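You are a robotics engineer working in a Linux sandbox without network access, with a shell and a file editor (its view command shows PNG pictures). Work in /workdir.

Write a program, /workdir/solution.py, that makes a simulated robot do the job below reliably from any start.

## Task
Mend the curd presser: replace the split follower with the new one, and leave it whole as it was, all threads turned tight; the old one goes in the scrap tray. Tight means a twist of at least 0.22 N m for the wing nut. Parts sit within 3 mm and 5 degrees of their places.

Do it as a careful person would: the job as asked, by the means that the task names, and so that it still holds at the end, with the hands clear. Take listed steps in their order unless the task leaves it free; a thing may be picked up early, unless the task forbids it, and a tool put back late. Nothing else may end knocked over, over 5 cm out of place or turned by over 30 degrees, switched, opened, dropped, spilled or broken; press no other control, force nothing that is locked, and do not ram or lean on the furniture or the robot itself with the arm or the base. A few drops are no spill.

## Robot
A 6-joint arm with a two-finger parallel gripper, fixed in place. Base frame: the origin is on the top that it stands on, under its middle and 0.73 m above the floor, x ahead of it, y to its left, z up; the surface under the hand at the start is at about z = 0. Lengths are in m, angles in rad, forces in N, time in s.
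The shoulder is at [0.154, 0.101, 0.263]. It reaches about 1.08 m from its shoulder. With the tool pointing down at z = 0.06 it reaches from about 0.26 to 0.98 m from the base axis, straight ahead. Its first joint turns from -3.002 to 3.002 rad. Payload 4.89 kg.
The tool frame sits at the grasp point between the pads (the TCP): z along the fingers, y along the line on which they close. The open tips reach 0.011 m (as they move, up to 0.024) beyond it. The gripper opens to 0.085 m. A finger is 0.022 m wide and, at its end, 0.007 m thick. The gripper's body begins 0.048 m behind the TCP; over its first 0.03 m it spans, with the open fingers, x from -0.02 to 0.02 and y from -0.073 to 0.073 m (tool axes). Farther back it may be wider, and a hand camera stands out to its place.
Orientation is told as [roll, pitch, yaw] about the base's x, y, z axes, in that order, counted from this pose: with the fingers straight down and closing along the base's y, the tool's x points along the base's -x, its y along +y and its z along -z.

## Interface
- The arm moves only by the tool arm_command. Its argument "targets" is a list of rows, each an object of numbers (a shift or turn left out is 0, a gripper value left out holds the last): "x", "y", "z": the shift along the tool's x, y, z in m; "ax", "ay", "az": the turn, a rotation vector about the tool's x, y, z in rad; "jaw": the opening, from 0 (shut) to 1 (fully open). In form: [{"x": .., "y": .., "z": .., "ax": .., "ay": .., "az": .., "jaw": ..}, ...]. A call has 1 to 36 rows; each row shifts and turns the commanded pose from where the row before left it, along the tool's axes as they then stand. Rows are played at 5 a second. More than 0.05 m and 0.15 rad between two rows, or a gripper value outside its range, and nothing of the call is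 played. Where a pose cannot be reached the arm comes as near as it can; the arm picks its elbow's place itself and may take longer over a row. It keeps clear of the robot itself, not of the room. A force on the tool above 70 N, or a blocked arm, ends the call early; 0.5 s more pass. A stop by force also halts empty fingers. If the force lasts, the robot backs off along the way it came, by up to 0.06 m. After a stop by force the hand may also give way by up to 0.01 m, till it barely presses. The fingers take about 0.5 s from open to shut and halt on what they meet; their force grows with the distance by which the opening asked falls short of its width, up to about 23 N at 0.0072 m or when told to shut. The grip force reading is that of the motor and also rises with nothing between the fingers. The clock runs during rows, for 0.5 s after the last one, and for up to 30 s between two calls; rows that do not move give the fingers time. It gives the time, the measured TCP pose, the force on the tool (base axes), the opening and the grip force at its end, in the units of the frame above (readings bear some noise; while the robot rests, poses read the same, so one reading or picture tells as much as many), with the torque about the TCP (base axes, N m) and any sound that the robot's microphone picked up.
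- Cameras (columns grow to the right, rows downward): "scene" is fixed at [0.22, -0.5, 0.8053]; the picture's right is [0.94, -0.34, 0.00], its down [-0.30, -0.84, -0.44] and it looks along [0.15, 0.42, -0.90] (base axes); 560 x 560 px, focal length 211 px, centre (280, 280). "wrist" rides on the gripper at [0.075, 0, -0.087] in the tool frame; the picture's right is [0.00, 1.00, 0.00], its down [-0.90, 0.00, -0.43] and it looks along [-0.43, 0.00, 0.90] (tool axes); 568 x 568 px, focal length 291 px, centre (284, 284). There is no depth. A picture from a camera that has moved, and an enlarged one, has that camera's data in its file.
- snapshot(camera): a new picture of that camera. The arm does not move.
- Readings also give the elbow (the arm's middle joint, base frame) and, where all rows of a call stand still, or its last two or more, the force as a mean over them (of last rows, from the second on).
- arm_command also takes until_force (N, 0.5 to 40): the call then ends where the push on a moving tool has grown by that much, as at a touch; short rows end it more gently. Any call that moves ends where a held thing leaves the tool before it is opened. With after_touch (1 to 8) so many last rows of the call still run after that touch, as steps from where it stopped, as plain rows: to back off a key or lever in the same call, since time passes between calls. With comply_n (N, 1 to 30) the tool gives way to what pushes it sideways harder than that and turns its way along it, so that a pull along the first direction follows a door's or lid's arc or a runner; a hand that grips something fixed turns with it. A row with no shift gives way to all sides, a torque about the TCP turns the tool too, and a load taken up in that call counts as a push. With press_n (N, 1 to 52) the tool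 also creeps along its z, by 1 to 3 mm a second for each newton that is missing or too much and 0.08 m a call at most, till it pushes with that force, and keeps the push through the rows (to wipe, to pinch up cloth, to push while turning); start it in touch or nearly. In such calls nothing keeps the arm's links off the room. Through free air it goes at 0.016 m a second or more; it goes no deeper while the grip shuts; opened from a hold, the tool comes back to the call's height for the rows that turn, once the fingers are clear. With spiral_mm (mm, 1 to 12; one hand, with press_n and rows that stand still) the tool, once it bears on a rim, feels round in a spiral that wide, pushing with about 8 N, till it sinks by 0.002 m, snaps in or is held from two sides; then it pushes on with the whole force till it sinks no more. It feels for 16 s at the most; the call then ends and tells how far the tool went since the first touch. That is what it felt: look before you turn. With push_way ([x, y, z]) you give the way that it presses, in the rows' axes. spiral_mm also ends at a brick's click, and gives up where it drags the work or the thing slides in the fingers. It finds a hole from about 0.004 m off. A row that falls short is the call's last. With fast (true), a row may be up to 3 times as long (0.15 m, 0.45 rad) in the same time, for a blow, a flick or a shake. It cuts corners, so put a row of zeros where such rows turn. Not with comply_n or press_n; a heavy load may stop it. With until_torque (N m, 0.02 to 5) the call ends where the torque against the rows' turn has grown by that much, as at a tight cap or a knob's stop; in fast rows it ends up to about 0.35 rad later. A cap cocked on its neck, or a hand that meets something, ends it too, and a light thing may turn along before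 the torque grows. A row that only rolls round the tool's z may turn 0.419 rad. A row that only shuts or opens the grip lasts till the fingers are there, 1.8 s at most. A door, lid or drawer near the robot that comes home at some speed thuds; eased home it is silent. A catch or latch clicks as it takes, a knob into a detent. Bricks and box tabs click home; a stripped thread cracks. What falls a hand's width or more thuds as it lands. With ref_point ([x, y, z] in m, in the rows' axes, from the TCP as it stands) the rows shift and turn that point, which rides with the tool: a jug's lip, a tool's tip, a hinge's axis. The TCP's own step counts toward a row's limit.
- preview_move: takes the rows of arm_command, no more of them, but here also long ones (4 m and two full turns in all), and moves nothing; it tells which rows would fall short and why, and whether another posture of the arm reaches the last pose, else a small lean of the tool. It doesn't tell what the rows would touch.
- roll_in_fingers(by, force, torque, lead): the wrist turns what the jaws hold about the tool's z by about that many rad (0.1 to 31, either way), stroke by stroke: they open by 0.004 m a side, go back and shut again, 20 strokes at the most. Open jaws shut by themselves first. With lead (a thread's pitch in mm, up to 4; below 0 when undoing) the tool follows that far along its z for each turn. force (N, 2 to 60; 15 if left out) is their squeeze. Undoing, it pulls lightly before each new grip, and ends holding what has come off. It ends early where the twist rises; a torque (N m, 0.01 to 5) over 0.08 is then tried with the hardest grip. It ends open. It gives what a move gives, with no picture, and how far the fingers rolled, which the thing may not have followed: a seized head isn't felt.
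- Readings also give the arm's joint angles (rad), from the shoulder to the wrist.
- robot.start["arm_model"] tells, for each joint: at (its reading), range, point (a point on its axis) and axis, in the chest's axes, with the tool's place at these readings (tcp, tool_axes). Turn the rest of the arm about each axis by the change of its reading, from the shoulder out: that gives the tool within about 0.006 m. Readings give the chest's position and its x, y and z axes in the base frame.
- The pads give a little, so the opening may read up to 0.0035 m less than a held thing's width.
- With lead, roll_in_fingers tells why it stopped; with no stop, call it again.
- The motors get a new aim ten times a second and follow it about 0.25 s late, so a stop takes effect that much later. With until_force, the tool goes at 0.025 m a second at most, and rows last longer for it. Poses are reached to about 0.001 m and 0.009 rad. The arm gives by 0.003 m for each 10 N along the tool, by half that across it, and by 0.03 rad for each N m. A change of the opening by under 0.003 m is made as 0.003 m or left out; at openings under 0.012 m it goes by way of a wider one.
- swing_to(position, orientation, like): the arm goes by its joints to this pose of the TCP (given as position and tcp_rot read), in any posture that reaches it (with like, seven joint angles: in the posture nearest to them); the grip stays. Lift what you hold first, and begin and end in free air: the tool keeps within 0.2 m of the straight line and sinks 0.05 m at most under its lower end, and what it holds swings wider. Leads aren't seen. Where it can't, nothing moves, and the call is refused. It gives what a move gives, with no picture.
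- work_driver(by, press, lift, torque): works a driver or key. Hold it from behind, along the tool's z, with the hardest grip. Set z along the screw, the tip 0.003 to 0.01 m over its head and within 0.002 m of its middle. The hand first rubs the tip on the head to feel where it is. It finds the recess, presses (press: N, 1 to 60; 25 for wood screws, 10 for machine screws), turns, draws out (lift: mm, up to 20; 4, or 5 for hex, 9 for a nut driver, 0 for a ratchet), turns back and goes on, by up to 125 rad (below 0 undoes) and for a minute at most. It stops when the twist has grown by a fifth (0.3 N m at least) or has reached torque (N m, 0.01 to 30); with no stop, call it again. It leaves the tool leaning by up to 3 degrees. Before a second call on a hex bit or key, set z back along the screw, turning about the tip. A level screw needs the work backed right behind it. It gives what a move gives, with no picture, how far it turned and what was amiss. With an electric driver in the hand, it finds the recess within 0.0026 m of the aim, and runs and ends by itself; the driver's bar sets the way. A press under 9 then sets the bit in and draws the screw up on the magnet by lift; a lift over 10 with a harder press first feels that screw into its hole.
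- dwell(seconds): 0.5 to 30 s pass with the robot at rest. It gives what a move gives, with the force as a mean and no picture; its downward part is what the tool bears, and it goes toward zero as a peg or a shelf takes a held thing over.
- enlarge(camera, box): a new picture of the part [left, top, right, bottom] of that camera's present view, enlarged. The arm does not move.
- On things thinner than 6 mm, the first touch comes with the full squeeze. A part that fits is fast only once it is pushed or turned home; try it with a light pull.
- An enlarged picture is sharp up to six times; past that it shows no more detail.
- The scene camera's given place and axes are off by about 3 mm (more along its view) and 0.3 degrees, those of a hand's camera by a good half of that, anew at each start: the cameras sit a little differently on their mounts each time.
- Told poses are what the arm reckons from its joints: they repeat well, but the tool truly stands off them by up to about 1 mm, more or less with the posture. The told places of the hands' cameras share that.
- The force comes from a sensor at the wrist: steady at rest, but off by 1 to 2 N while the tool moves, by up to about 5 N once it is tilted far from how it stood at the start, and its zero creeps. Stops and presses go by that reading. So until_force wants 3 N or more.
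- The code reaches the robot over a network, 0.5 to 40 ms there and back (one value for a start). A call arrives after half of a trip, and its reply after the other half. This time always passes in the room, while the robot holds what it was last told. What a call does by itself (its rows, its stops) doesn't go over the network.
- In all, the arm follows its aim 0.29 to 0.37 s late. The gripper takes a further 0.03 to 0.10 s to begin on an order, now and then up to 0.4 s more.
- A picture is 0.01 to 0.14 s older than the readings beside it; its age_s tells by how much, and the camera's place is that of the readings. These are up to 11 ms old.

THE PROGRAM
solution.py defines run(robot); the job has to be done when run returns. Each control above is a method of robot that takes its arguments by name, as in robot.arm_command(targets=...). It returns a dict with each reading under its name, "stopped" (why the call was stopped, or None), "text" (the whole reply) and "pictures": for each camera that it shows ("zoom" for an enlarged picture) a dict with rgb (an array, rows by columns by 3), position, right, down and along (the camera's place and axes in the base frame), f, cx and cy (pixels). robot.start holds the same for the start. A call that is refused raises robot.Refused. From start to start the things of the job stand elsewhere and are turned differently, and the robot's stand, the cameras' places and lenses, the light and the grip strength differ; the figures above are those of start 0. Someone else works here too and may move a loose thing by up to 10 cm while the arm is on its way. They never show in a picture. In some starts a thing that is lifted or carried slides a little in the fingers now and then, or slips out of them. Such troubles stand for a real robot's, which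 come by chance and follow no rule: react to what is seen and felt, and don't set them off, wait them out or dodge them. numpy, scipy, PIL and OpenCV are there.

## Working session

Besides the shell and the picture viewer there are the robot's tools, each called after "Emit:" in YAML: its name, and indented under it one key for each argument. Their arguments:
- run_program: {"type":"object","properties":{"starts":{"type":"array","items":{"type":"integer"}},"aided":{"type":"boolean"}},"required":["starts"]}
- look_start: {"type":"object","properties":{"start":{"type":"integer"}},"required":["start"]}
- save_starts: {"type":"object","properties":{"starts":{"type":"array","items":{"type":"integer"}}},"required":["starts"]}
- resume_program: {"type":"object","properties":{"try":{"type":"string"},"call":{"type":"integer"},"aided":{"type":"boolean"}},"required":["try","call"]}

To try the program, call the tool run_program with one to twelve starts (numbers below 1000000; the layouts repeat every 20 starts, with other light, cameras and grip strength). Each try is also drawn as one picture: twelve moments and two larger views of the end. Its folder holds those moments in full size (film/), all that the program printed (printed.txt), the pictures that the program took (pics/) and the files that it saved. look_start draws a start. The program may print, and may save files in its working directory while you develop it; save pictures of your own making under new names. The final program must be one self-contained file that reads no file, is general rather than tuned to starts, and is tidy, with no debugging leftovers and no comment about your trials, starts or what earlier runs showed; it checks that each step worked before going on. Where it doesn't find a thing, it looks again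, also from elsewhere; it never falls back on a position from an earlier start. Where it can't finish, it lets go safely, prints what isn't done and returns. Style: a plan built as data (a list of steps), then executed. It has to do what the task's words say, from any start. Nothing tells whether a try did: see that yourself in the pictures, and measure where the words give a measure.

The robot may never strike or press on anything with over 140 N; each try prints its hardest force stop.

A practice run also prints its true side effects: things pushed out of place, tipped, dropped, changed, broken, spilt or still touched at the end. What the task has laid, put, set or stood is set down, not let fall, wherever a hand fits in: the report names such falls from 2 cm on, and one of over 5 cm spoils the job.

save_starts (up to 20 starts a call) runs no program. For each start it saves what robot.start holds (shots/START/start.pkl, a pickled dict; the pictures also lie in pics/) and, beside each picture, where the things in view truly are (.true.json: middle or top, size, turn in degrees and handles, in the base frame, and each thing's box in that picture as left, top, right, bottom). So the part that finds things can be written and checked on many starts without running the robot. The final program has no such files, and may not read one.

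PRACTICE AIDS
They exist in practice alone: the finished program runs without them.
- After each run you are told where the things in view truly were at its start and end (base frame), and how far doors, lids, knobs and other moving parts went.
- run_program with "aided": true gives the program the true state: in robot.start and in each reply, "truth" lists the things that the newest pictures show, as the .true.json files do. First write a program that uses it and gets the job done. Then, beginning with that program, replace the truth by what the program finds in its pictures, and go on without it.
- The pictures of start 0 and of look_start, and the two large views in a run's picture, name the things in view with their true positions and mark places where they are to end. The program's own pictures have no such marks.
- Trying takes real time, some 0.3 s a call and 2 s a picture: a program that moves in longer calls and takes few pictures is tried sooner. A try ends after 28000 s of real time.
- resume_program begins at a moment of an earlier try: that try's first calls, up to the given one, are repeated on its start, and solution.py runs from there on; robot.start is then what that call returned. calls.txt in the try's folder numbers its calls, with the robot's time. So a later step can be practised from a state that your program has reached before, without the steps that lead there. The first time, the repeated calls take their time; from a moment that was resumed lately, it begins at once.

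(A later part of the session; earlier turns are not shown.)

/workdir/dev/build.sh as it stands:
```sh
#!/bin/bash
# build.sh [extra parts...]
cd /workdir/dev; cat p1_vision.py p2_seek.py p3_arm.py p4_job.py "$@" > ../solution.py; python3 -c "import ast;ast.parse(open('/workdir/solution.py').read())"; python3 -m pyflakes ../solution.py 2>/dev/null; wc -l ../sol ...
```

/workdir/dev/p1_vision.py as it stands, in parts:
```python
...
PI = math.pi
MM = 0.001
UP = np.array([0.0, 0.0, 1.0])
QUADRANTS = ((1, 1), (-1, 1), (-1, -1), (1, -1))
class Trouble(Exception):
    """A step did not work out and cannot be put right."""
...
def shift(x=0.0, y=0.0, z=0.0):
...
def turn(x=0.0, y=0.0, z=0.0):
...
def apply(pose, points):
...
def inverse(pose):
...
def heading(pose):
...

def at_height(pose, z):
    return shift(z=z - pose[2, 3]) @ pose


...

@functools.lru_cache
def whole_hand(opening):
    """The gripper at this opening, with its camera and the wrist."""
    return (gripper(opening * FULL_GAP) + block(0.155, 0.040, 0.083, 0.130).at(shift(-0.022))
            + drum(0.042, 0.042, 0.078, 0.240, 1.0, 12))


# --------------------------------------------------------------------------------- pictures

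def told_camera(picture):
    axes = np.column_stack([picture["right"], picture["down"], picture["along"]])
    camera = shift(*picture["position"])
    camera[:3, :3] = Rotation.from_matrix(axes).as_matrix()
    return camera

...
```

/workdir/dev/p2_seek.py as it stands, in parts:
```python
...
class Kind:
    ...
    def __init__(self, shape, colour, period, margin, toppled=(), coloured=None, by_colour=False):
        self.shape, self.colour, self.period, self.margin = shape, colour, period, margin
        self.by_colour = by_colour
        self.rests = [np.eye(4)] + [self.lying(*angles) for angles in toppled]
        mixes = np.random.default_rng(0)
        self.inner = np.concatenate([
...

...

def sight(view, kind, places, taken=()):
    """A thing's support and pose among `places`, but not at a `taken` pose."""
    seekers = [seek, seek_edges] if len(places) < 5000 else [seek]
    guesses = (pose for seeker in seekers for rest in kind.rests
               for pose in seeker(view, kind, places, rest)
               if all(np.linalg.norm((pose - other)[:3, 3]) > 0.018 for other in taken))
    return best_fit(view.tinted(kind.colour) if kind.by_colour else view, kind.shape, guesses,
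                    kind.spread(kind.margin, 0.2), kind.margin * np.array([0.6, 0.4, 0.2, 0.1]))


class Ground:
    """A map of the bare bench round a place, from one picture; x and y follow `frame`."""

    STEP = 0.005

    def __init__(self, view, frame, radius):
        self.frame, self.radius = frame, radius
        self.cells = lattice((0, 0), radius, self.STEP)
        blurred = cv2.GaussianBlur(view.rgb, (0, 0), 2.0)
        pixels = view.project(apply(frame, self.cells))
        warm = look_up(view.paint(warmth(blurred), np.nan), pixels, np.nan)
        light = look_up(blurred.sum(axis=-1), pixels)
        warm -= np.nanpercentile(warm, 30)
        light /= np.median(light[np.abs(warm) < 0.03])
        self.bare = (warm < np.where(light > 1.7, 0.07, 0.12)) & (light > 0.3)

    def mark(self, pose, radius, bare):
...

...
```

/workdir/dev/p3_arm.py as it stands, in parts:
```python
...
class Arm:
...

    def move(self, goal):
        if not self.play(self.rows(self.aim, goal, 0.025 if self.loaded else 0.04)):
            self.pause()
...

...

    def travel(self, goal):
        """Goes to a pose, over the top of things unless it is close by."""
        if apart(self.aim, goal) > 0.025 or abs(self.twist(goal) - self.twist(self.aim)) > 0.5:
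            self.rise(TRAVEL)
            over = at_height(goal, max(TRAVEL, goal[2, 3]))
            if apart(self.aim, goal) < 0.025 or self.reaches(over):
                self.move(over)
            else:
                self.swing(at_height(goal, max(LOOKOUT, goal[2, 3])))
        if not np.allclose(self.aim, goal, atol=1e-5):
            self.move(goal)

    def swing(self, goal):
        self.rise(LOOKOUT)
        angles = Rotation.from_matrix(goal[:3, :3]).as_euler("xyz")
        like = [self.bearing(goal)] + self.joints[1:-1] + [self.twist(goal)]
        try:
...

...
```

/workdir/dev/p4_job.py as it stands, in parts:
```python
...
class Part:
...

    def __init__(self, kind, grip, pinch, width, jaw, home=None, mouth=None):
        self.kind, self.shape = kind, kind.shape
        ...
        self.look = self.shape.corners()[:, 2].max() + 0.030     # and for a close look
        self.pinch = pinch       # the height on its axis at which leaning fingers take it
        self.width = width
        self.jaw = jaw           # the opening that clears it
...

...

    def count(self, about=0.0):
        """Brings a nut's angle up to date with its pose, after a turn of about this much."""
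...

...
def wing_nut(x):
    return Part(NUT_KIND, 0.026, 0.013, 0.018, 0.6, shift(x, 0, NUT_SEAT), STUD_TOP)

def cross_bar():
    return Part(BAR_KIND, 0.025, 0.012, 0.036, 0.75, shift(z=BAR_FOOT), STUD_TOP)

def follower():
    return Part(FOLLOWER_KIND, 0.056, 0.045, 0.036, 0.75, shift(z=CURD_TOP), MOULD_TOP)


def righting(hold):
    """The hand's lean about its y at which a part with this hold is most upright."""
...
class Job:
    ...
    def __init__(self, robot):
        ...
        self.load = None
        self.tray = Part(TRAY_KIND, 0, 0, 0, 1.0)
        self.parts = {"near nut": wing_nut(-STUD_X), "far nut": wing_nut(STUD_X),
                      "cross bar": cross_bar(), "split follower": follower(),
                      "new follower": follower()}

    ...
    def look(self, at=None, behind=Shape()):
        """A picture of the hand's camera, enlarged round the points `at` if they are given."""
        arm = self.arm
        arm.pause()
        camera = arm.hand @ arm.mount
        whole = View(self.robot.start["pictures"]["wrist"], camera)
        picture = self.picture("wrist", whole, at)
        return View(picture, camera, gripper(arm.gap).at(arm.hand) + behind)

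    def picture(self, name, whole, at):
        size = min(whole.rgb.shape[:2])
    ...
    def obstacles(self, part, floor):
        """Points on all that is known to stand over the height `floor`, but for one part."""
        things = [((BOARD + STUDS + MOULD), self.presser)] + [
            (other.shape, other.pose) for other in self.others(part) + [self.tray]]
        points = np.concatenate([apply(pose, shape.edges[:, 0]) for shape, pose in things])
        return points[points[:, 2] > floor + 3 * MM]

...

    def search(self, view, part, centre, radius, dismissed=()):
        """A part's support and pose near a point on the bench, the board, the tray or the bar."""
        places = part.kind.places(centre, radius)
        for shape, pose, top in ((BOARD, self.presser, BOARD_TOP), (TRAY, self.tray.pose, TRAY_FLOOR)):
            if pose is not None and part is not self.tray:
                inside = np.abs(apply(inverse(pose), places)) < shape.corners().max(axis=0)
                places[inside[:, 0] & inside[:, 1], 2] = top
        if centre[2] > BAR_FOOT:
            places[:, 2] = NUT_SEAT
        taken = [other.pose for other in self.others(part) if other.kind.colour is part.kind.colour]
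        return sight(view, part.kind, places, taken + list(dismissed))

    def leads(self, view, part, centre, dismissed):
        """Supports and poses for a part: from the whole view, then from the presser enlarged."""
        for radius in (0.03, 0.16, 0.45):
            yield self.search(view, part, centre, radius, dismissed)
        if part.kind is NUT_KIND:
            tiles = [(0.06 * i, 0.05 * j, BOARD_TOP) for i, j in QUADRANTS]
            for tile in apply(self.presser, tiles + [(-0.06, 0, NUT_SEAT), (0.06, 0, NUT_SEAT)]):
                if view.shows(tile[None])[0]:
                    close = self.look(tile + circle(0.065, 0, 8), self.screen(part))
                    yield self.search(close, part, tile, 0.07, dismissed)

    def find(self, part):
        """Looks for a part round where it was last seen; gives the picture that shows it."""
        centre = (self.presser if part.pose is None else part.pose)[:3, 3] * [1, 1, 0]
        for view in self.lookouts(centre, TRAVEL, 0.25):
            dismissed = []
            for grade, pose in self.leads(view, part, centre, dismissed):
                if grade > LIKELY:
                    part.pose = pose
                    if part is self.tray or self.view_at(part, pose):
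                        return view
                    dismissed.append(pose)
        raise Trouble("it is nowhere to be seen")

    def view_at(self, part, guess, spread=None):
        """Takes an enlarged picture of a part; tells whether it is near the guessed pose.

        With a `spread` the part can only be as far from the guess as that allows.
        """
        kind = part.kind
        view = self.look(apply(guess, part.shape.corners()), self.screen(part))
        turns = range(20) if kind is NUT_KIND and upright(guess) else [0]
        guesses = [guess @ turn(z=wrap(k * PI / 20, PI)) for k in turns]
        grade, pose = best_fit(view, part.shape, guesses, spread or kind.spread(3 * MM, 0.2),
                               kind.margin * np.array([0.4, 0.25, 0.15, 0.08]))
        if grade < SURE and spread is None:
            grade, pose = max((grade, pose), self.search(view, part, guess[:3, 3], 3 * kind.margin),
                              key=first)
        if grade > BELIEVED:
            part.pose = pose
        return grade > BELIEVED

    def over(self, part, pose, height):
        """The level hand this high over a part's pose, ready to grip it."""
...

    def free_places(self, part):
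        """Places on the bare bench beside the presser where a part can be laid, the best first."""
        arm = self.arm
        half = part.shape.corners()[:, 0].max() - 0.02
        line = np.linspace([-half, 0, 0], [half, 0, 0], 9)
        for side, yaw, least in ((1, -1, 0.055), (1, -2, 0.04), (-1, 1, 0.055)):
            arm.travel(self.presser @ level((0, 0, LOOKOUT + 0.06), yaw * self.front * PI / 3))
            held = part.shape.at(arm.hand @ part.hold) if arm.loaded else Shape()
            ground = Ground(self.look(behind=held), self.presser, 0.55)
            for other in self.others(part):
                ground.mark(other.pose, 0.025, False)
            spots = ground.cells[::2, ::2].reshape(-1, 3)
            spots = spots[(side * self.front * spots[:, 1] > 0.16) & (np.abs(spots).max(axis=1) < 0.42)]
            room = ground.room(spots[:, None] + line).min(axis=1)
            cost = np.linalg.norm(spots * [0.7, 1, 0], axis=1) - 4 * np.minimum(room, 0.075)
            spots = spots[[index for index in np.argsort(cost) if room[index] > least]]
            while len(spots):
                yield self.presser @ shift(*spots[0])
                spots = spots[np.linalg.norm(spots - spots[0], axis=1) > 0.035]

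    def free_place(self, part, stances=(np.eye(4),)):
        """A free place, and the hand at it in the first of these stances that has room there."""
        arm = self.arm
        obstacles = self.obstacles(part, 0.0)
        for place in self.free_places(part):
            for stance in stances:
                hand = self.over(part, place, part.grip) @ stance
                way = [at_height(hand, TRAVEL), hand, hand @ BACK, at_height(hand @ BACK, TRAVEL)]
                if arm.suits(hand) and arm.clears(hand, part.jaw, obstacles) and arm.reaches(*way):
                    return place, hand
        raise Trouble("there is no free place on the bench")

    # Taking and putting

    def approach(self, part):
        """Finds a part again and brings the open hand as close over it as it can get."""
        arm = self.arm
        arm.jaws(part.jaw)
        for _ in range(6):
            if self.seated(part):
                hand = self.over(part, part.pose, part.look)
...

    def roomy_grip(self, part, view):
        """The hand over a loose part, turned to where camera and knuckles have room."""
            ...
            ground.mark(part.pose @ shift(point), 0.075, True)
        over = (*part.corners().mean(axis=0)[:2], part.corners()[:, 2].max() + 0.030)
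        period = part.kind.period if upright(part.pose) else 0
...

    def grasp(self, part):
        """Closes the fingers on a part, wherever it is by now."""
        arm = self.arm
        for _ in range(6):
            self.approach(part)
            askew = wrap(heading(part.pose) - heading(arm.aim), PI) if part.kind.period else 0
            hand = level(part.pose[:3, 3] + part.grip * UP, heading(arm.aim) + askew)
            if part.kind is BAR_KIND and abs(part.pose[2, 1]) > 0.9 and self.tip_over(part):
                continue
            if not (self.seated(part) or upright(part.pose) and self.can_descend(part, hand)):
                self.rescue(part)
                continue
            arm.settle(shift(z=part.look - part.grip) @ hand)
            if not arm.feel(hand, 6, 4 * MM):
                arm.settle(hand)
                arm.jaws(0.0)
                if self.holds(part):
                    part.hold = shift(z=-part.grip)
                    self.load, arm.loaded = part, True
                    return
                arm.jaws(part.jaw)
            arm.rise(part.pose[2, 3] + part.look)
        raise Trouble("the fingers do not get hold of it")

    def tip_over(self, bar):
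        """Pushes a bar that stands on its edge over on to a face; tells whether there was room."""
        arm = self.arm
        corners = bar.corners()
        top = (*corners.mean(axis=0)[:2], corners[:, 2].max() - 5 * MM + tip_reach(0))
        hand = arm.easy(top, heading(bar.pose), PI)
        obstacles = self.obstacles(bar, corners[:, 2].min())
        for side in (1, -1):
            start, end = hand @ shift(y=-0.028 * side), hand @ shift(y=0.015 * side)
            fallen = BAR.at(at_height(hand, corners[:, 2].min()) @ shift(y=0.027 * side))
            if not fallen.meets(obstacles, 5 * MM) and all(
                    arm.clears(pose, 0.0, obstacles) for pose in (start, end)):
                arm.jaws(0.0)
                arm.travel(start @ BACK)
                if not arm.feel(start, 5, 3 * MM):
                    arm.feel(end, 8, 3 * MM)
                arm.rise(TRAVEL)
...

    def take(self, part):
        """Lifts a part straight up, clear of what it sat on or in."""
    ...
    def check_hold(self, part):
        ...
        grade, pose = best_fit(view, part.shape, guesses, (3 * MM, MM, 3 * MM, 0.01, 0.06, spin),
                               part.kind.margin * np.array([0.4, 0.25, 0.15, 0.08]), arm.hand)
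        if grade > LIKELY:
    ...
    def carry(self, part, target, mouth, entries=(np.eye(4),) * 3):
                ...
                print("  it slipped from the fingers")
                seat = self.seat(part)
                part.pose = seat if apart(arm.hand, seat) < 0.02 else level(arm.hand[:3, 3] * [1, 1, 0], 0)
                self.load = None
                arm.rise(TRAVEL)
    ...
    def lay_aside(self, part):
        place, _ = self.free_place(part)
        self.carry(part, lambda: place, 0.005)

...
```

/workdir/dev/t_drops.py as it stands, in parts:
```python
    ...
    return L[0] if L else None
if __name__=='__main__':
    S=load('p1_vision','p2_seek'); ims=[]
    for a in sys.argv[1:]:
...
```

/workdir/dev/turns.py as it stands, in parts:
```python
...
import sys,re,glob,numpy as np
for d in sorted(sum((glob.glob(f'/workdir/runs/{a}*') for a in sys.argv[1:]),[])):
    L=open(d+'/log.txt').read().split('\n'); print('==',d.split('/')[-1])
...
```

View /tmp/m.png

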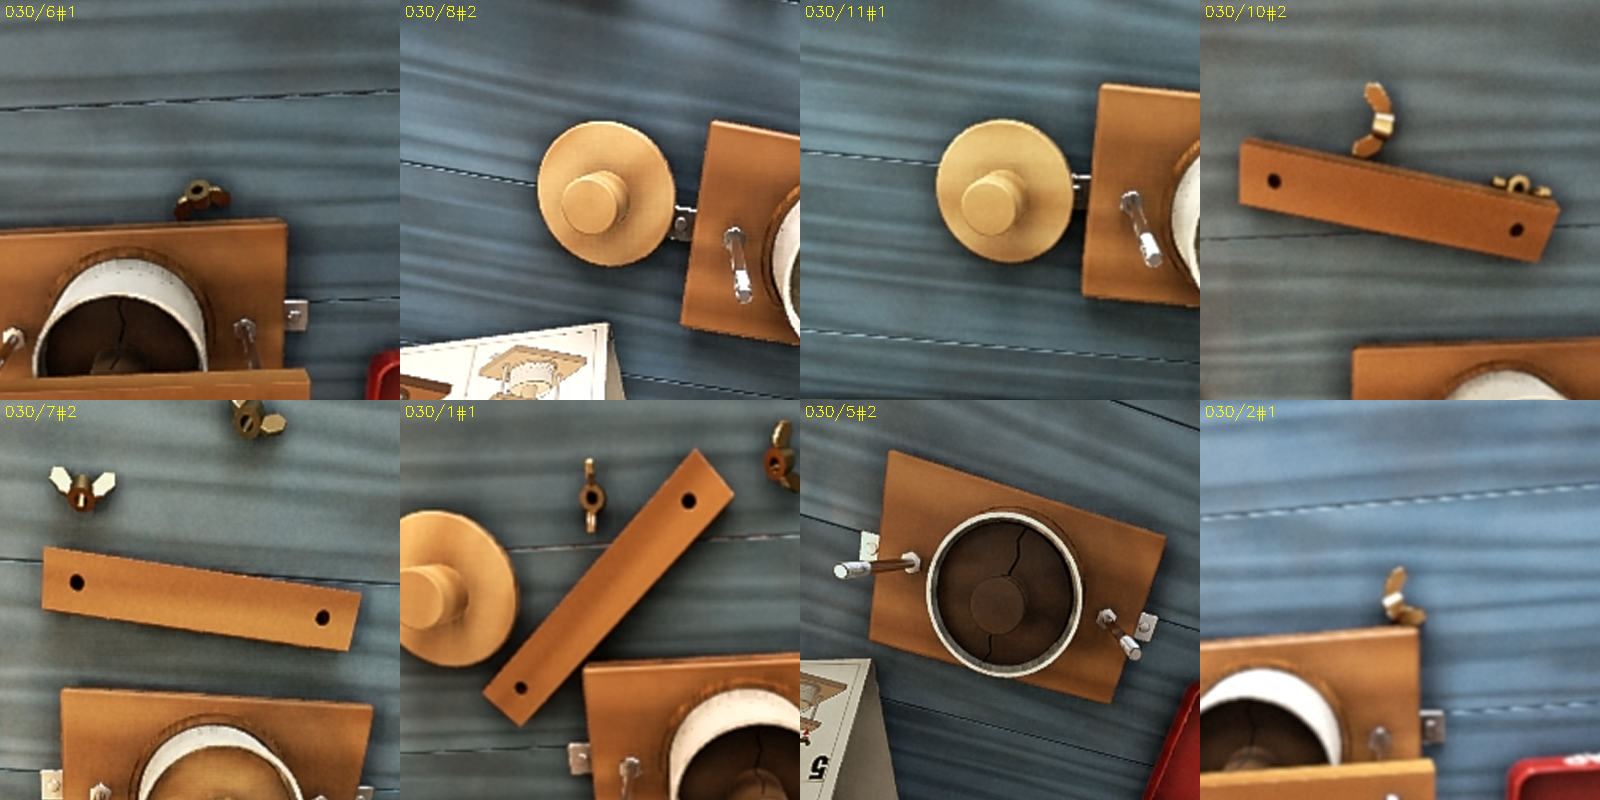

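```bash
cd /workdir/dev; python3 - <<'EOF'
s=open('p1_vision.py').read()
old=s[s.index("@functools.lru_cache\ndef whole_hand"):s.index("# --------------------------------------------------------------------------------- pictures")]
new='''@functools.lru_cache
def whole_hand(opening):
    """The gripper at this opening, with its camera and the wrist, as it takes up room."""
    gap = opening * FULL_GAP
    tip = -tip_reach(gap)
    finger = block(2 * FINGER_HALF, 0.014, tip, tip + 0.045).at(shift(y=gap / 2 + 0.007))
    link = prism([(i * 0.018, gap / 2 + 0.010 * (1 + j), tip + 0.030) for i, j in QUADRANTS],
                 [(i * 0.020, 0.0375 * (1 + j), 0.046) for i, j in QUADRANTS], 1.0)
    return (both_ends(finger + link) + block(0.046, 0.150, 0.046, 0.150)
            + block(0.155, 0.040, 0.083, 0.130).at(shift(-0.022))
            + drum(0.042, 0.042, 0.078, 0.240, 1.0, 12))


'''
s=s.replace(old,new)
s=s.replace('''def at_height(pose, z):''','''def flat(pose):
    return level(pose[:3, 3], heading(pose))


def at_height(pose, z):''')
open('p1_vision.py','w').write(s)

s=open('p2_seek.py').read()
old=s[s.index("def sight(view"):s.index("class Ground:")]
new='''def sight(view, kind, places, taken=()):
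    """A thing's support and pose among `places`, but not at a `taken` pose."""
    seekers = [seek, seek_edges] if len(places) < 5000 else [seek]
    guesses, again = itertools.tee(
        pose for seeker in seekers for rest in kind.rests for pose in seeker(view, kind, places, rest)
        if all(np.linalg.norm((pose - other)[:3, 3]) > 0.018 for other in taken))
    view = view.tinted(kind.colour) if kind.by_colour else view
    found = best_fit(view, kind.shape, guesses, kind.spread(kind.margin, 0.2), kind.reaches)
    return or_propped(found, view, kind, again)


def or_propped(found, view, kind, guesses):
    """What was found, or a much better fit of the thing propped up on something near a guess."""
    if found[0] > SURE or len(kind.rests) == 1:
        return found
    spread = [kind.margin] * 3 + [0.2] * 3
    grade, pose = best_fit(view, kind.shape, guesses, spread, [kind.margin, *kind.reaches])
    sound = grade > max(BELIEVED, found[0]) + 0.1 and apply(pose, kind.shape.corners())[:, 2].min() > -0.01
    return (grade, pose) if sound else found


'''
s=s.replace(old,new)
s=s.replace("""        self.by_colour = by_colour
""","""        self.by_colour = by_colour
        self.reaches = margin * np.array([0.6, 0.4, 0.2, 0.1])
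""")
s=s.replace("""        self.bare = (warm < np.where(light > 1.7, 0.07, 0.12)) & (light > 0.3)
""","""        burnt_out = look_up(blurred[..., 0], pixels) > 225
        self.bare = (warm < np.where(light > 1.7, 0.07, 0.12)) & (light > 0.3) & ~burnt_out
""")
open('p2_seek.py','w').write(s)
EOF
cat > t_dfind.py <<'EOF'
from t_drops import *
import types
S=load('p1_vision','p2_seek','p3_arm','p4_job')
def mkjob(d):
    job=S.Job.__new__(S.Job); sn=d['snap']
    job.presser=sn['presser']; job.front=sn['front']; job.load=None
    job.tray=S.Part(S.TRAY_KIND,0,0,0,1.0); job.tray.pose=sn['tray']
    job.parts={"near nut": S.wing_nut(-S.STUD_X), "far nut": S.wing_nut(S.STUD_X),"cross bar": S.cross_bar(), "split follower": S.follower(),"new follower": S.follower()}
    for k,(p,h) in sn['parts'].items(): job.parts[k].pose=p; job.parts[k].home=h
    return job
def P(T):
    if T is None: return None
    e=Rotation.from_matrix(T[:3,:3]).as_euler('ZYX',degrees=True); return f"y{e[0]:.0f} p{e[1]:.0f} r{e[2]:.0f}"
if __name__=='__main__':
  ims=[]
  for f in sorted(sum((glob.glob(f'/workdir/runs/{a}') for a in sys.argv[1:]),[])):
    d,views=load_drop(S,f); t=landed(d); job=mkjob(d); part=job.parts[d['name']]
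    centre=views[0].eye*[1,1,0]; part.pose=S.level(centre,0); out=[]
    for v in views:
        t0=time.time()
        for r in (0.16,0.45):
            g,p=job.search(v,part,centre,r)
            if g>S.SURE: break
        c=None if p is None else S.apply(p,(part.shape.corners().min(0)+part.shape.corners().max(0))/2)
        out.append(f"{g:.2f} "+('-' if p is None else f"err{np.round((c-t['centre'])*1e3).astype(int).tolist()} t{math.degrees(S.tilt(p)):.0f}")+f" {time.time()-t0:.0f}s")
    print(f[14:].replace('/drop_','#')[:-4],d['name'],'t',t['tilt'],'z',round(t['centre'][2]*1e3),'|',' | '.join(out))
EOF
python3 - <<'EOF'
s=open('/workdir/dev/p4_job.py').read()
old=s[s.index("    def search(self, view"):s.index("    def leads(self")]
new='''    def search(self, view, part, centre, radius, dismissed=()):
        """A part's support and pose near a point on the bench, in the tray or on the presser."""
        places = part.kind.places(centre, radius)
        if part is not self.tray:
            if self.tray.pose is not None:
                places[within(TRAY, self.tray.pose, places), 2] = TRAY_FLOOR
            on_board = within(BOARD, self.presser, places)
            places[on_board, 2] = NUT_SEAT if centre[2] > BAR_FOOT else BOARD_TOP
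            places = places if part.kind is NUT_KIND else places[~on_board]
        taken = [other.pose for other in self.others(part) if other.kind.colour is part.kind.colour]
        return sight(view, part.kind, places, taken + list(dismissed))

'''
s=s.replace(old,new)
s=s.replace('''def righting(hold):''','''def within(shape, pose, points):
    """Which of the points lie over or under a box-like shape."""
    return (np.abs(apply(inverse(pose), points)) < shape.corners().max(axis=0))[:, :2].all(axis=1)


def righting(hold):''')
open('/workdir/dev/p4_job.py','w').write(s)
EOF
python3 t_dfind.py '030_*/drop_*.pkl'
```

```text
030_start1#1 cross bar t 180 z 9 | 0.65 err[-1, 0, 0] t0 4s | 0.84 err[-1, 1, 0] t0 0s | 0.86 err[-2, 0, 2] t12 3s
030_start10#1 far nut t 90 z 9 | 0.51 err[133, 281, 26] t0 7s | 0.78 err[4, -1, 6] t70 9s | 0.88 err[6, 1, 8] t86 7s
030_start10#2 cross bar t 22 z 15 | 0.82 err[3, -4, 7] t13 2s | 0.76 err[3, -3, -6] t0 3s | 0.84 err[5, 0, 6] t22 2s
030_start11#1 new follower t 4 z 36 | 0.87 err[-1, -1, -3] t0 0s | 0.83 err[1, -5, 12] t15 1s | 0.94 err[0, -1, 2] t5 1s
030_start2#1 near nut t 90 z 9 | 0.69 err[0, -1, 0] t92 6s | 0.80 err[2, 0, 0] t92 1s | 0.58 err[122, 206, 1] t0 8s
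030_start3#1 near nut t 0 z 11 | 0.80 err[-2, -1, 0] t0 6s | 0.55 err[448, -23, -1] t0 9s | 0.82 err[-1, -1, 0] t0 3s
030_start4#1 cross bar t 0 z 147 | 0.36 err[216, -77, -129] t90 3s | 0.90 err[65, -31, -70] t66 3s | 0.88 err[-415, -160, -109] t40 4s
030_start5#1 far nut t 125 z 32 | 0.52 err[332, -178, -22] t0 7s | 0.81 err[329, -126, -25] t41 9s | 0.43 err[27, 287, -23] t92 7s
030_start5#2 split follower t 0 z 105 | 0.36 err[-252, -100, -73] t121 1s | 0.90 err[-72, -295, -68] t141 1s | 0.55 err[-89, -303, -73] t121 1s
030_start6#1 near nut t 125 z 8 | 0.72 err[1, -3, 4] t13 6s | 0.76 err[1, 0, 1] t92 8s | 0.62 err[-262, 120, 3] t0 7s
030_start7#1 new follower t 0 z 33 | 0.85 err[0, -5, -6] t1 2s | 0.89 err[-1, 0, 0] t0 0s | 0.86 err[-1, -1, 0] t0 0s
030_start7#2 cross bar t 180 z 9 | 0.83 err[0, 0, 0] t0 0s | 0.86 err[1, 0, 0] t0 0s | 0.97 err[0, 0, 0] t0 0s
030_start8#1 split follower t 122 z 33 | 0.84 err[-1, -1, -1] t121 0s | 0.93 err[2, 0, -4] t124 1s | 0.97 err[0, -1, -5] t123 0s
030_start8#2 new follower t 2 z 35 | 0.86 err[0, -2, -2] t0 0s | 0.94 err[0, 0, 1] t3 1s | 0.82 err[-1, 0, -2] t0 0s
030_start9#1 cross bar t 0 z 147 | 0.31 err[-69, -352, -138] t0 3s | 0.48 err[252, -371, -129] t90 3s | 0.45 err[-438, -14, -129] t90 3s
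```

```bash
cd /workdir/dev; python3 - <<'EOF'
s=open('p3_arm.py').read()
old=s[s.index("    def travel(self, goal):"):s.index("    def swing(self")]
new='''    def travel(self, goal):
        """Goes to a pose, over the top of things unless it is close by."""
        if apart(self.aim, goal) > 0.025 or abs(self.twist(goal) - self.twist(self.aim)) > 0.5:
            self.rise(TRAVEL)
            over = at_height(goal, max(TRAVEL, goal[2, 3]))
            for route in ([over], [flat(self.aim), flat(over), over]):
                if self.reaches(*route):
                    for pose in route:
                        self.move(pose)
                    break
            else:
                self.swing(at_height(goal, max(LOOKOUT, goal[2, 3])))
        if not np.allclose(self.aim, goal, atol=1e-5):
            self.move(goal)

'''
s=s.replace(old,new)
s=s.replace('''    def move(self, goal):
''','''    def gets_down(self, *poses):
        """Whether the arm can go over the first of these poses, and then through all of them."""
        over = at_height(poses[0], max(TRAVEL, poses[0][2, 3]))
        return self.reaches(flat(over), over, *poses)

    def move(self, goal):
''')
open('p3_arm.py','w').write(s)

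s=open('p4_job.py').read()
s=s.replace("""        self.pinch = pinch       # the height on its axis at which leaning fingers take it
""","""        self.pinches = pinches   # the points on it at which leaning fingers can take it
""").replace("def __init__(self, kind, grip, pinch, width, jaw","def __init__(self, kind, grip, pinches, width, jaw")
s=s.replace('''    def count(self, about''','''    def middle(self):
        return self.corners().mean(axis=0)

    def count(self, about''')
s=s.replace("Part(NUT_KIND, 0.026, 0.013, 0.018,","Part(NUT_KIND, 0.026, [0.013 * UP], 0.018,")
s=s.replace("    return Part(BAR_KIND, 0.025, 0.012, 0.036, 0.75, shift(z=BAR_FOOT), STUD_TOP)","    pinches = [(x, 0, 0.010) for x in np.linspace(-0.09, 0.09, 7)]\n    return Part(BAR_KIND, 0.025, pinches, 0.036, 0.75, shift(z=BAR_FOOT), STUD_TOP)")
s=s.replace("Part(FOLLOWER_KIND, 0.056, 0.045, 0.036,","Part(FOLLOWER_KIND, 0.056, [0.045 * UP], 0.036,")
s=s.replace("Part(TRAY_KIND, 0, 0, 0, 1.0)","Part(TRAY_KIND, 0, [], 0, 1.0)")

a=s.index("    def leads(self"); b=s.index("    def over(self")
s=s[:a]+'''    def leads(self, view, part, centre, dismissed):
        """Supports and poses for a part: on its seat, in the whole view, on the presser enlarged."""
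        if part.home is not None:
            seat = self.seat(part)
            taken = any(self.seated(other) and other.kind is part.kind and apart(other.pose, seat) < 0.02
                        for other in self.others(part))
            if not taken and apart(seat, shift(*centre)) < 0.12 and view.shows(seat[None, :3, 3])[0]:
                yield SURE, seat
        for radius in (0.03, 0.16, 0.45):
            yield self.search(view, part, centre, radius, dismissed)
        if part.kind is NUT_KIND:
            tiles = [(0.06 * i, 0.05 * j, BOARD_TOP) for i, j in QUADRANTS]
            for tile in apply(self.presser, tiles + [(-0.06, 0, NUT_SEAT), (0.06, 0, NUT_SEAT)]):
                if view.shows(tile[None])[0]:
                    close = self.look(tile + circle(0.065, 0, 8), self.screen(part))
                    yield self.search(close, part, tile, 0.07, dismissed)

    def find(self, part):
        """Looks for a part round where it was last seen; gives the picture that shows it."""
        last = self.presser if part.pose is None else part.pose
        centre = last[:3, 3] * [1, 1, 0]
        for view in self.lookouts(centre, TRAVEL, 0.25):
            dismissed = []
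            for grade, pose in self.leads(view, part, centre, dismissed):
                if grade > LIKELY:
                    part.pose = pose
                    if part is self.tray or self.view_at(part, pose) and (
                            np.linalg.norm((part.pose - last)[:3, 3]) < 0.01 or self.confirm(part)):
                        return view
                    dismissed.append(pose)
        raise Trouble("it is nowhere to be seen")

    def confirm(self, part):
        """Whether a part shows at the same place from another side, as a likeness does not."""
        arm = self.arm
        here, middle = arm.aim, part.middle()
        hands = [arm.easy((*middle[:2], LOOKOUT)) @ turn(z=k * PI / 4) for k in range(-3, 4)]
        hand = max(hands, key=lambda each: apart(each @ arm.mount, here @ arm.mount))
        with contextlib.suppress(Trouble):
            arm.rise(LOOKOUT)
            arm.travel(hand)
            if self.view_at(part, part.pose) and np.linalg.norm(part.middle() - middle) < 0.015:
                return True
        arm.travel(here)
        return False

    def view_at(self, part, guess, spread=None):
        """Takes an enlarged picture of a part; tells whether it is near the guessed pose.

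        With a `spread` the part can only be as far from the guess as that allows.
        """
        kind = part.kind
        view = self.look(apply(guess, part.shape.corners()), self.screen(part))
        turns = range(20) if kind is NUT_KIND and upright(guess) else [0]
        guesses = [guess @ turn(z=wrap(k * PI / 20, PI)) for k in turns]
        found = best_fit(view, part.shape, guesses, spread or kind.spread(3 * MM, 0.2),
                         0.65 * kind.reaches)
        if found[0] < SURE and spread is None:
            found = max(or_propped(found, view, kind, [guess]),
                        self.search(view, part, guess[:3, 3], 3 * kind.margin), key=first)
        if found[0] > BELIEVED:
            part.pose = found[1]
        return found[0] > BELIEVED

'''+s[b:]

a=s.index("    def free_places(self"); b=s.index("    def roomy_grip(self")
s=s[:a]+'''    def free_places(self, part):
        """Places on the bare bench beside the presser where a part can be laid, the best first."""
        arm = self.arm
        half = part.shape.corners()[:, 0].max() - 0.02
        line = np.linspace([-half, 0, 0], [half, 0, 0], 9)
        for along, side in ((0.1, self.front), (-0.1, self.front), (0.0, -self.front)):
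            arm.travel(self.presser @ shift(along, 0.08 * side, LOOKOUT + 0.06))
            held = part.shape.at(arm.hand @ part.hold) if arm.loaded else Shape()
            ground = Ground(self.look(behind=held), self.presser, 0.55)
            for other in self.others(part):
                ground.mark(other.pose, 0.025, False)
            spots = ground.cells[::2, ::2].reshape(-1, 3)
            spots = spots[(side * spots[:, 1] > 0.16) & (np.abs(spots).max(axis=1) < 0.42)]
            room = ground.room(spots[:, None] + line).min(axis=1)
            cost = np.linalg.norm(spots * [0.7, 1, 0], axis=1) - 6 * np.minimum(room, 0.075)
            spots = spots[[index for index in np.argsort(cost) if room[index] > 0.04]]
            while len(spots):
                yield self.over(part, self.presser @ shift(*spots[0]), 0.0)
                spots = spots[np.linalg.norm(spots - spots[0], axis=1) > 0.035]

    def free_place(self, part, hands, yaws=(0,)):
        """A free place, turned so that there is room for these hands, given in its frame."""
        arm = self.arm
        obstacles = self.obstacles(part, 0.0)

        def serves(hand):
            return (arm.suits(hand) and self.has_room(hand, part.jaw, obstacles)
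                    and arm.gets_down(hand, hand @ BACK, at_height(hand @ BACK, TRAVEL)))

        for place in self.free_places(part):
            for yaw in yaws:
                if all(serves(place @ turn(z=yaw) @ hand) for hand in hands):
                    return place @ turn(z=yaw)
        raise Trouble("there is no free place on the bench")

    # Taking and putting

    def approach(self, part):
        """Finds a part again and brings the open hand as close over it as it can get."""
        arm = self.arm
        arm.jaws(part.jaw)
        for _ in range(6):
            view = None if self.seated(part) else self.find(part)
            if self.seated(part):
                arm.travel(self.over(part, part.pose, part.look))
            else:
                hand = self.roomy_grip(part, view)
                while not self.can_descend(part, hand):
                    if hand[2, 3] > TRAVEL:
                        return
                    hand = shift(z=0.03) @ hand
                self.descend(hand)
            if self.view_at(part, part.pose):
                return
            part.pose = at_height(part.pose, 0.0)
        raise Trouble("it does not show where it should be")

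    def descend(self, hand):
        """Goes over a pose and down to it, backing off from anything that is in the way."""
        arm = self.arm
        arm.travel(at_height(hand, max(TRAVEL, hand[2, 3])))
        met = arm.feel(hand, 8, 5 * MM)
        if met:
            arm.move(shift(z=0.02) @ arm.aim)
        return not met

    def has_room(self, hand, opening, obstacles):
        """Whether the hand with this opening can come straight down to this pose."""
        return all(self.arm.clears(at_height(hand, z), opening, obstacles)
                   for z in np.arange(hand[2, 3], TRAVEL, 0.02))

    def can_descend(self, part, hand, *further):
        """Whether the open hand can come down to this pose at a loose part."""
        obstacles = self.obstacles(part, part.corners()[:, 2].min())
        return self.has_room(hand, part.jaw, obstacles) and self.arm.gets_down(hand, *further)

'''+s[b:]
s=s.replace("over = (*part.corners().mean(axis=0)[:2], part.corners()[:, 2].max() + 0.030)","over = (*part.middle()[:2], part.corners()[:, 2].max() + 0.030)")

a=s.index("    def grasp(self"); b=s.index("    def take(self")
s=s[:a]+'''    def grasp(self, part):
        """Closes the fingers on a part, wherever and however it lies by now."""
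        arm = self.arm
        for _ in range(8):
            self.approach(part)
            askew = wrap(heading(part.pose) - heading(arm.aim), PI) if part.kind.period else 0
            hand = level(apply(part.pose, part.grip * UP), heading(arm.aim) + askew)
            if not (self.seated(part) or upright(part.pose) and self.can_descend(part, hand)):
                self.free(part)
                continue
            above = shift(z=part.look - part.grip) @ hand
            if self.seated(part) or not arm.feel(above, 8, 5 * MM):
                arm.settle(above)
                if not arm.feel(hand, 6, 4 * MM):
                    arm.settle(hand)
                    arm.jaws(0.0)
                    if self.holds(part):
                        part.hold = shift(z=-part.grip)
                        self.load, arm.loaded = part, True
                        return
                    arm.jaws(part.jaw)
            arm.rise(max(above[2, 3], arm.aim[2, 3] + 0.01))
        raise Trouble("the fingers do not get hold of it")

    def free(self, part):
        """Gets a toppled or hemmed-in part nearer to standing on the free bench."""
        self.arm.rise(TRAVEL)
        on_edge = part.kind is BAR_KIND and tilt(part.pose) > PI / 4
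        remedies = (self.drag, self.rescue) if on_edge else (self.rescue, self.drag)
        if not any(remedy(part) for remedy in remedies):
            raise Trouble("it lies where the fingers cannot get at it")
        self.arm.rise(TRAVEL)

    def drag(self, part):
        """Draws a part into the open with the shut fingertips, which lays a bar on its face.

        Tells whether there was room to try it.
        """
        arm = self.arm
        corners, middle = part.corners(), part.middle()
        obstacles = self.obstacles(part, corners[:, 2].min())
        ways = apply(turn(z=heading(part.pose) + PI / 2),
                     circle(0.045, 0, 2 if part.kind is BAR_KIND else 12))
        way = max(ways, key=lambda each: cdist([middle + each, middle + each / 2], obstacles).min(1).sum())
        top = (*middle[:2], corners[:, 2].max() + tip_reach(0) + 5 * MM)
        for yaw in np.arange(0, 2 * PI, PI / 2):
            hand = level(top, math.atan2(-way[1], -way[0]) + yaw)
            low = shift(z=-0.02) @ hand
            path = (hand, low, shift(*way) @ low)
            if (arm.suits(hand) and all(self.has_room(pose, 0.0, obstacles) for pose in path[::2])
                    and arm.gets_down(*path)):
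                arm.jaws(0.0)
                if self.descend(hand) and arm.feel(low, 3, MM):
                    arm.play(arm.rows(arm.aim, shift(*way) @ arm.aim, 3 * MM), press_n=4)
                    arm.aim = flat(arm.hand)
                    part.pose = shift(*way) @ part.pose
                return True
        return False

    def leaning_grips(self, part):
        """Hands that can take a toppled or hemmed-in part, those that right it best first."""
        corners = part.corners()
        floor = corners[:, 2].min()
        long = part.kind is BAR_KIND
        square = heading(part.pose if long or upright(part.pose) else part.pose @ turn(y=-PI / 2))
        choices = []
        for pinch, yaw, lean, aside in itertools.product(
                apply(part.pose, part.pinches), np.arange(0, 2 * PI, PI if long else PI / 8),
                np.linspace(LEANS[0], -LEANS[0], 7), np.linspace(-0.01, 0.01, 5)):
            corner = np.clip(FINGER_HALF * lean / -LEANS[0] + aside, -FINGER_HALF, FINGER_HALF)
            low = floor + 1.2 * MM + FINGER_HALF * abs(math.sin(lean)) - corner * math.sin(lean)
            tips = level((*pinch[:2], max(low, pinch[2] - 0.015)), square + yaw) @ turn(y=lean)
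            width = min(np.ptp(corners @ tips[:3, 1]), 0.042)
            hand = tips @ shift(-corner, 0, tip_reach(width))
            hold = inverse(hand) @ part.pose
            demerit = (tilt(turn(y=righting(hold)) @ hold) + 0.5 * abs(wrap(yaw, PI / 2))
                       + 20 * abs(aside) + 0.1 * abs(lean) + 0.02 * abs(self.arm.twist(hand))
                       + 3 * np.linalg.norm(pinch - part.middle()))
            choices.append((demerit, hand))
        return [hand for _, hand in sorted(choices, key=first)]

    def rescue(self, part):
        """Takes a part with a leaning hand to the free bench; tells whether there was a grip.

        If that grip cannot right it, it is laid down so that the best grip has room next time.
        """
        arm = self.arm
        floor = part.corners()[:, 2].min()
        obstacles = np.concatenate([self.obstacles(part, floor),
                                    apply(part.pose, part.shape.edges[:, 0])])
        grips = self.leaning_grips(part)
        hand = next((each for each in grips if arm.suits(each) and arm.clears(each, part.jaw, obstacles)
                     and self.can_descend(part, each @ BACK, each)), None)
        if hand is None:
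            return False
        part.hold = inverse(hand) @ part.pose
        lean = righting(part.hold)
        if tilt(turn(y=lean) @ part.hold) < 0.5:
            hands = [self.stance(part, lean)]
        else:
            lie = inverse(level((*part.middle()[:2], floor), heading(hand)))
            hands = [lie @ hand, lie @ grips[0]]
        yaws = (0, PI) if part.kind is BAR_KIND else (PI / 2, -PI / 2, 0, PI)
        aside = self.free_place(part, hands, yaws) @ hands[0]
        if self.descend(hand @ BACK):
            arm.settle(hand @ BACK)
            arm.feel(hand, 5, 3 * MM)
            arm.jaws(0.0)
            if arm.gap > 0.01:
                self.load, arm.loaded = part, True
                arm.move(arm.aim @ BACK)
                self.set_down(aside)
            else:
                arm.jaws(part.jaw)
            arm.move(arm.aim @ BACK)
        return True

    def stance(self, part, lean):
        """The hand with this lean, in the frame of the place on which the held part rests."""
        corners = apply(turn(y=lean) @ part.hold, part.shape.corners())
        return shift(*-corners.mean(axis=0)[:2], max(-corners[:, 2].min(), 0.02)) @ turn(y=lean)

    def set_down(self, hand):
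        """Lowers the held part at this pose of the hand till it touches, and lets go of it."""
        self.arm.travel(shift(z=0.025) @ hand)
        if not self.arm.feel(at_height(hand, 0.01), 4, 1.5 * MM):
            raise Trouble("the bench is not felt under it")
        self.release()

'''+s[b:]
s=s.replace("""                seat = self.seat(part)
                part.pose = seat if apart(arm.hand, seat) < 0.02 else level(arm.hand[:3, 3] * [1, 1, 0], 0)
""","""                part.pose = at_height(flat(arm.hand), 0.0)
""")
s=s.replace("""        place, _ = self.free_place(part)
""","""        place = self.free_place(part, [shift(z=part.grip)])
""")
s=s.replace("part.kind.margin * np.array([0.4, 0.25, 0.15, 0.08]), arm.hand)","0.65 * part.kind.reaches, arm.hand)")
s=s.replace("""        arm = self.arm
        steps = [lambda: arm.loaded and self.set_down(self.aside(self.load, 0.0)),
""","""        arm = self.arm

        def put_aside():
            hand = self.stance(self.load, 0.0)
            self.set_down(self.free_place(self.load, [hand]) @ hand)

        steps = [lambda: arm.loaded and put_aside(),
""")
open('p4_job.py','w').write(s)
EOF
./build.sh p9_dev.py x_risky.py; cat > t_geo.py <<'EOF'
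# offline: share of rests next to the board for which a grip, or else a drag, has room
from t_dfind import *
d,_=load_drop(S,'/workdir/runs/030_start6/drop_1.pkl'); job=mkjob(d)
arm=S.Arm.__new__(S.Arm); job.arm=arm; sn=d['snap']; arm.base=sn['base']; arm.offset=sn['offset']; arm.hand=arm.aim=S.level(job.presser[:3,3]+[0,0,0.26],0); arm.joints=[0]*7
arm.reaches=lambda *p: True
rng=np.random.default_rng(0)
for name in ('near nut','cross bar','new follower'):
    part=job.parts[name]; res=[]; t0=time.time()
    if name=='cross bar': job.parts['near nut'].pose=None; job.parts['far nut'].pose=None
    if name=='new follower': job.parts['cross bar'].pose=None
    for k in range(16):
        rest=part.kind.rests[rng.integers(len(part.kind.rests))]
        pose=S.turn(z=rng.uniform(0,6.28) if name!='cross bar' else rng.normal(0,0.1))@rest
        c=S.apply(pose,part.shape.corners()); gap=rng.uniform(0,0.02)
        rel=S.shift(rng.uniform(-0.1,0.1),-0.075-gap-c[:,1].max(),0)@pose; part.pose=job.presser@rel
        obstacles=np.concatenate([job.obstacles(part,0),S.apply(part.pose,part.shape.edges[:,0])])
        g=job.leaning_grips(part)
        i=next((i for i,e in enumerate(g) if arm.suits(e) and arm.clears(e,part.jaw,obstacles) and job.can_descend(part,e@S.BACK,e)),None)
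        res.append(f"t{math.degrees(S.tilt(rest)):.0f}g{gap*1e3:.0f}:{i}")
    print(name,*res,f'{(time.time()-t0)/16:.1f}s')
EOF
python3 t_geo.py
```

```text
1791 ../solution.py
near nut t92g1:73 t92g18:38 t92g19:61 t92g17:0 t92g17:48 t92g8:221 t0g13:1 t0g20:24 t125g14:145 t92g14:28 t125g18:93 t125g11:177 t92g8:151 t92g12:158 t125g5:89 t92g7:14 0.2s
cross bar t90g5:0 t0g4:0 t90g13:2 t90g7:17 t90g9:0 t90g20:0 t0g10:38 t0g8:134 t90g2:6 t90g19:47 t0g19:47 t90g18:142 t0g16:0 t0g11:69 t0g15:None t90g14:0 0.1s
new follower t0g19:0 t121g1:5 t0g11:0 t0g18:0 t0g12:0 t0g11:0 t0g13:0 t0g11:0 t0g8:0 t121g16:0 t121g7:0 t121g5:None t121g17:0 t121g9:None t0g6:0 t121g18:0 0.1s
```

```bash
cd /workdir/dev; python3 - <<'EOF'
s=open('p4_job.py').read()
s=s.replace("""        points = np.concatenate([apply(pose, shape.edges[:, 0]) for shape, pose in things])
        return points""","""        top = lattice((0, 0), 0.115, 0.01).reshape(-1, 3) + BOARD_TOP * UP
        points = np.concatenate([apply(pose, shape.edges[:, 0]) for shape, pose in things]
                                + [apply(self.presser, top[within(BOARD, np.eye(4), top)])])
        return points""")
s=s.replace("things = [((BOARD + STUDS + MOULD), self.presser)]","things = [(BOARD + STUDS + MOULD, self.presser)]")
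s=s.replace("""        self.arm.rise(TRAVEL)
        on_edge = part.kind is BAR_KIND and tilt(part.pose) > PI / 4
        remedies = (self.drag, self.rescue) if on_edge else (self.rescue, self.drag)
        if not any(remedy(part) for remedy in remedies):
            raise Trouble("it lies where the fingers cannot get at it")
        self.arm.rise(TRAVEL)
""","""        on_edge = part.kind is BAR_KIND and tilt(part.pose) > PI / 4
        for remedy in (self.drag, self.rescue) if on_edge else (self.rescue, self.drag):
            self.arm.rise(TRAVEL)
            if remedy(part):
                break
        self.arm.rise(TRAVEL)
""")
s=s.replace("""        if self.descend(hand @ BACK):
            arm.settle(hand @ BACK)
            arm.feel(hand, 5, 3 * MM)
            arm.jaws(0.0)
            if arm.gap > 0.01:
                self.load, arm.loaded = part, True
                arm.move(arm.aim @ BACK)
                self.set_down(aside)
            else:
                arm.jaws(part.jaw)
            arm.move(arm.aim @ BACK)
        return True
""","""        if not self.descend(hand @ BACK):
            return False
        arm.settle(hand @ BACK)
        arm.feel(hand, 5, 3 * MM)
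        arm.jaws(0.0)
        caught = arm.gap > 0.008
        if caught:
            self.load, arm.loaded = part, True
            arm.move(arm.aim @ BACK)
            self.set_down(aside)
        else:
            arm.jaws(part.jaw)
        arm.move(arm.aim @ BACK)
        return caught
""").replace("to the free bench; tells whether there was a grip.","to the free bench; tells whether that worked.").replace("If that grip cannot right it","If the grip cannot right it")
open('p4_job.py','w').write(s)
EOF
./build.sh p9_dev.py x_risky.py; python3 t_geo.py
```

```text
1795 ../solution.py
near nut t92g1:244 t92g18:38 t92g19:61 t92g17:0 t92g17:48 t92g8:221 t0g13:1 t0g20:24 t125g14:145 t92g14:28 t125g18:93 t125g11:177 t92g8:151 t92g12:158 t125g5:89 t92g7:14 0.2s
cross bar t90g5:47 t0g4:47 t90g13:143 t90g7:51 t90g9:46 t90g20:0 t0g10:None t0g8:134 t90g2:139 t90g19:47 t0g19:47 t90g18:142 t0g16:0 t0g11:None t0g15:None t90g14:19 0.1s
new follower t0g19:0 t121g1:5 t0g11:0 t0g18:0 t0g12:0 t0g11:0 t0g13:0 t0g11:0 t0g8:0 t121g16:0 t121g7:0 t121g5:None t121g17:0 t121g9:None t0g6:0 t121g18:0 0.1s
```

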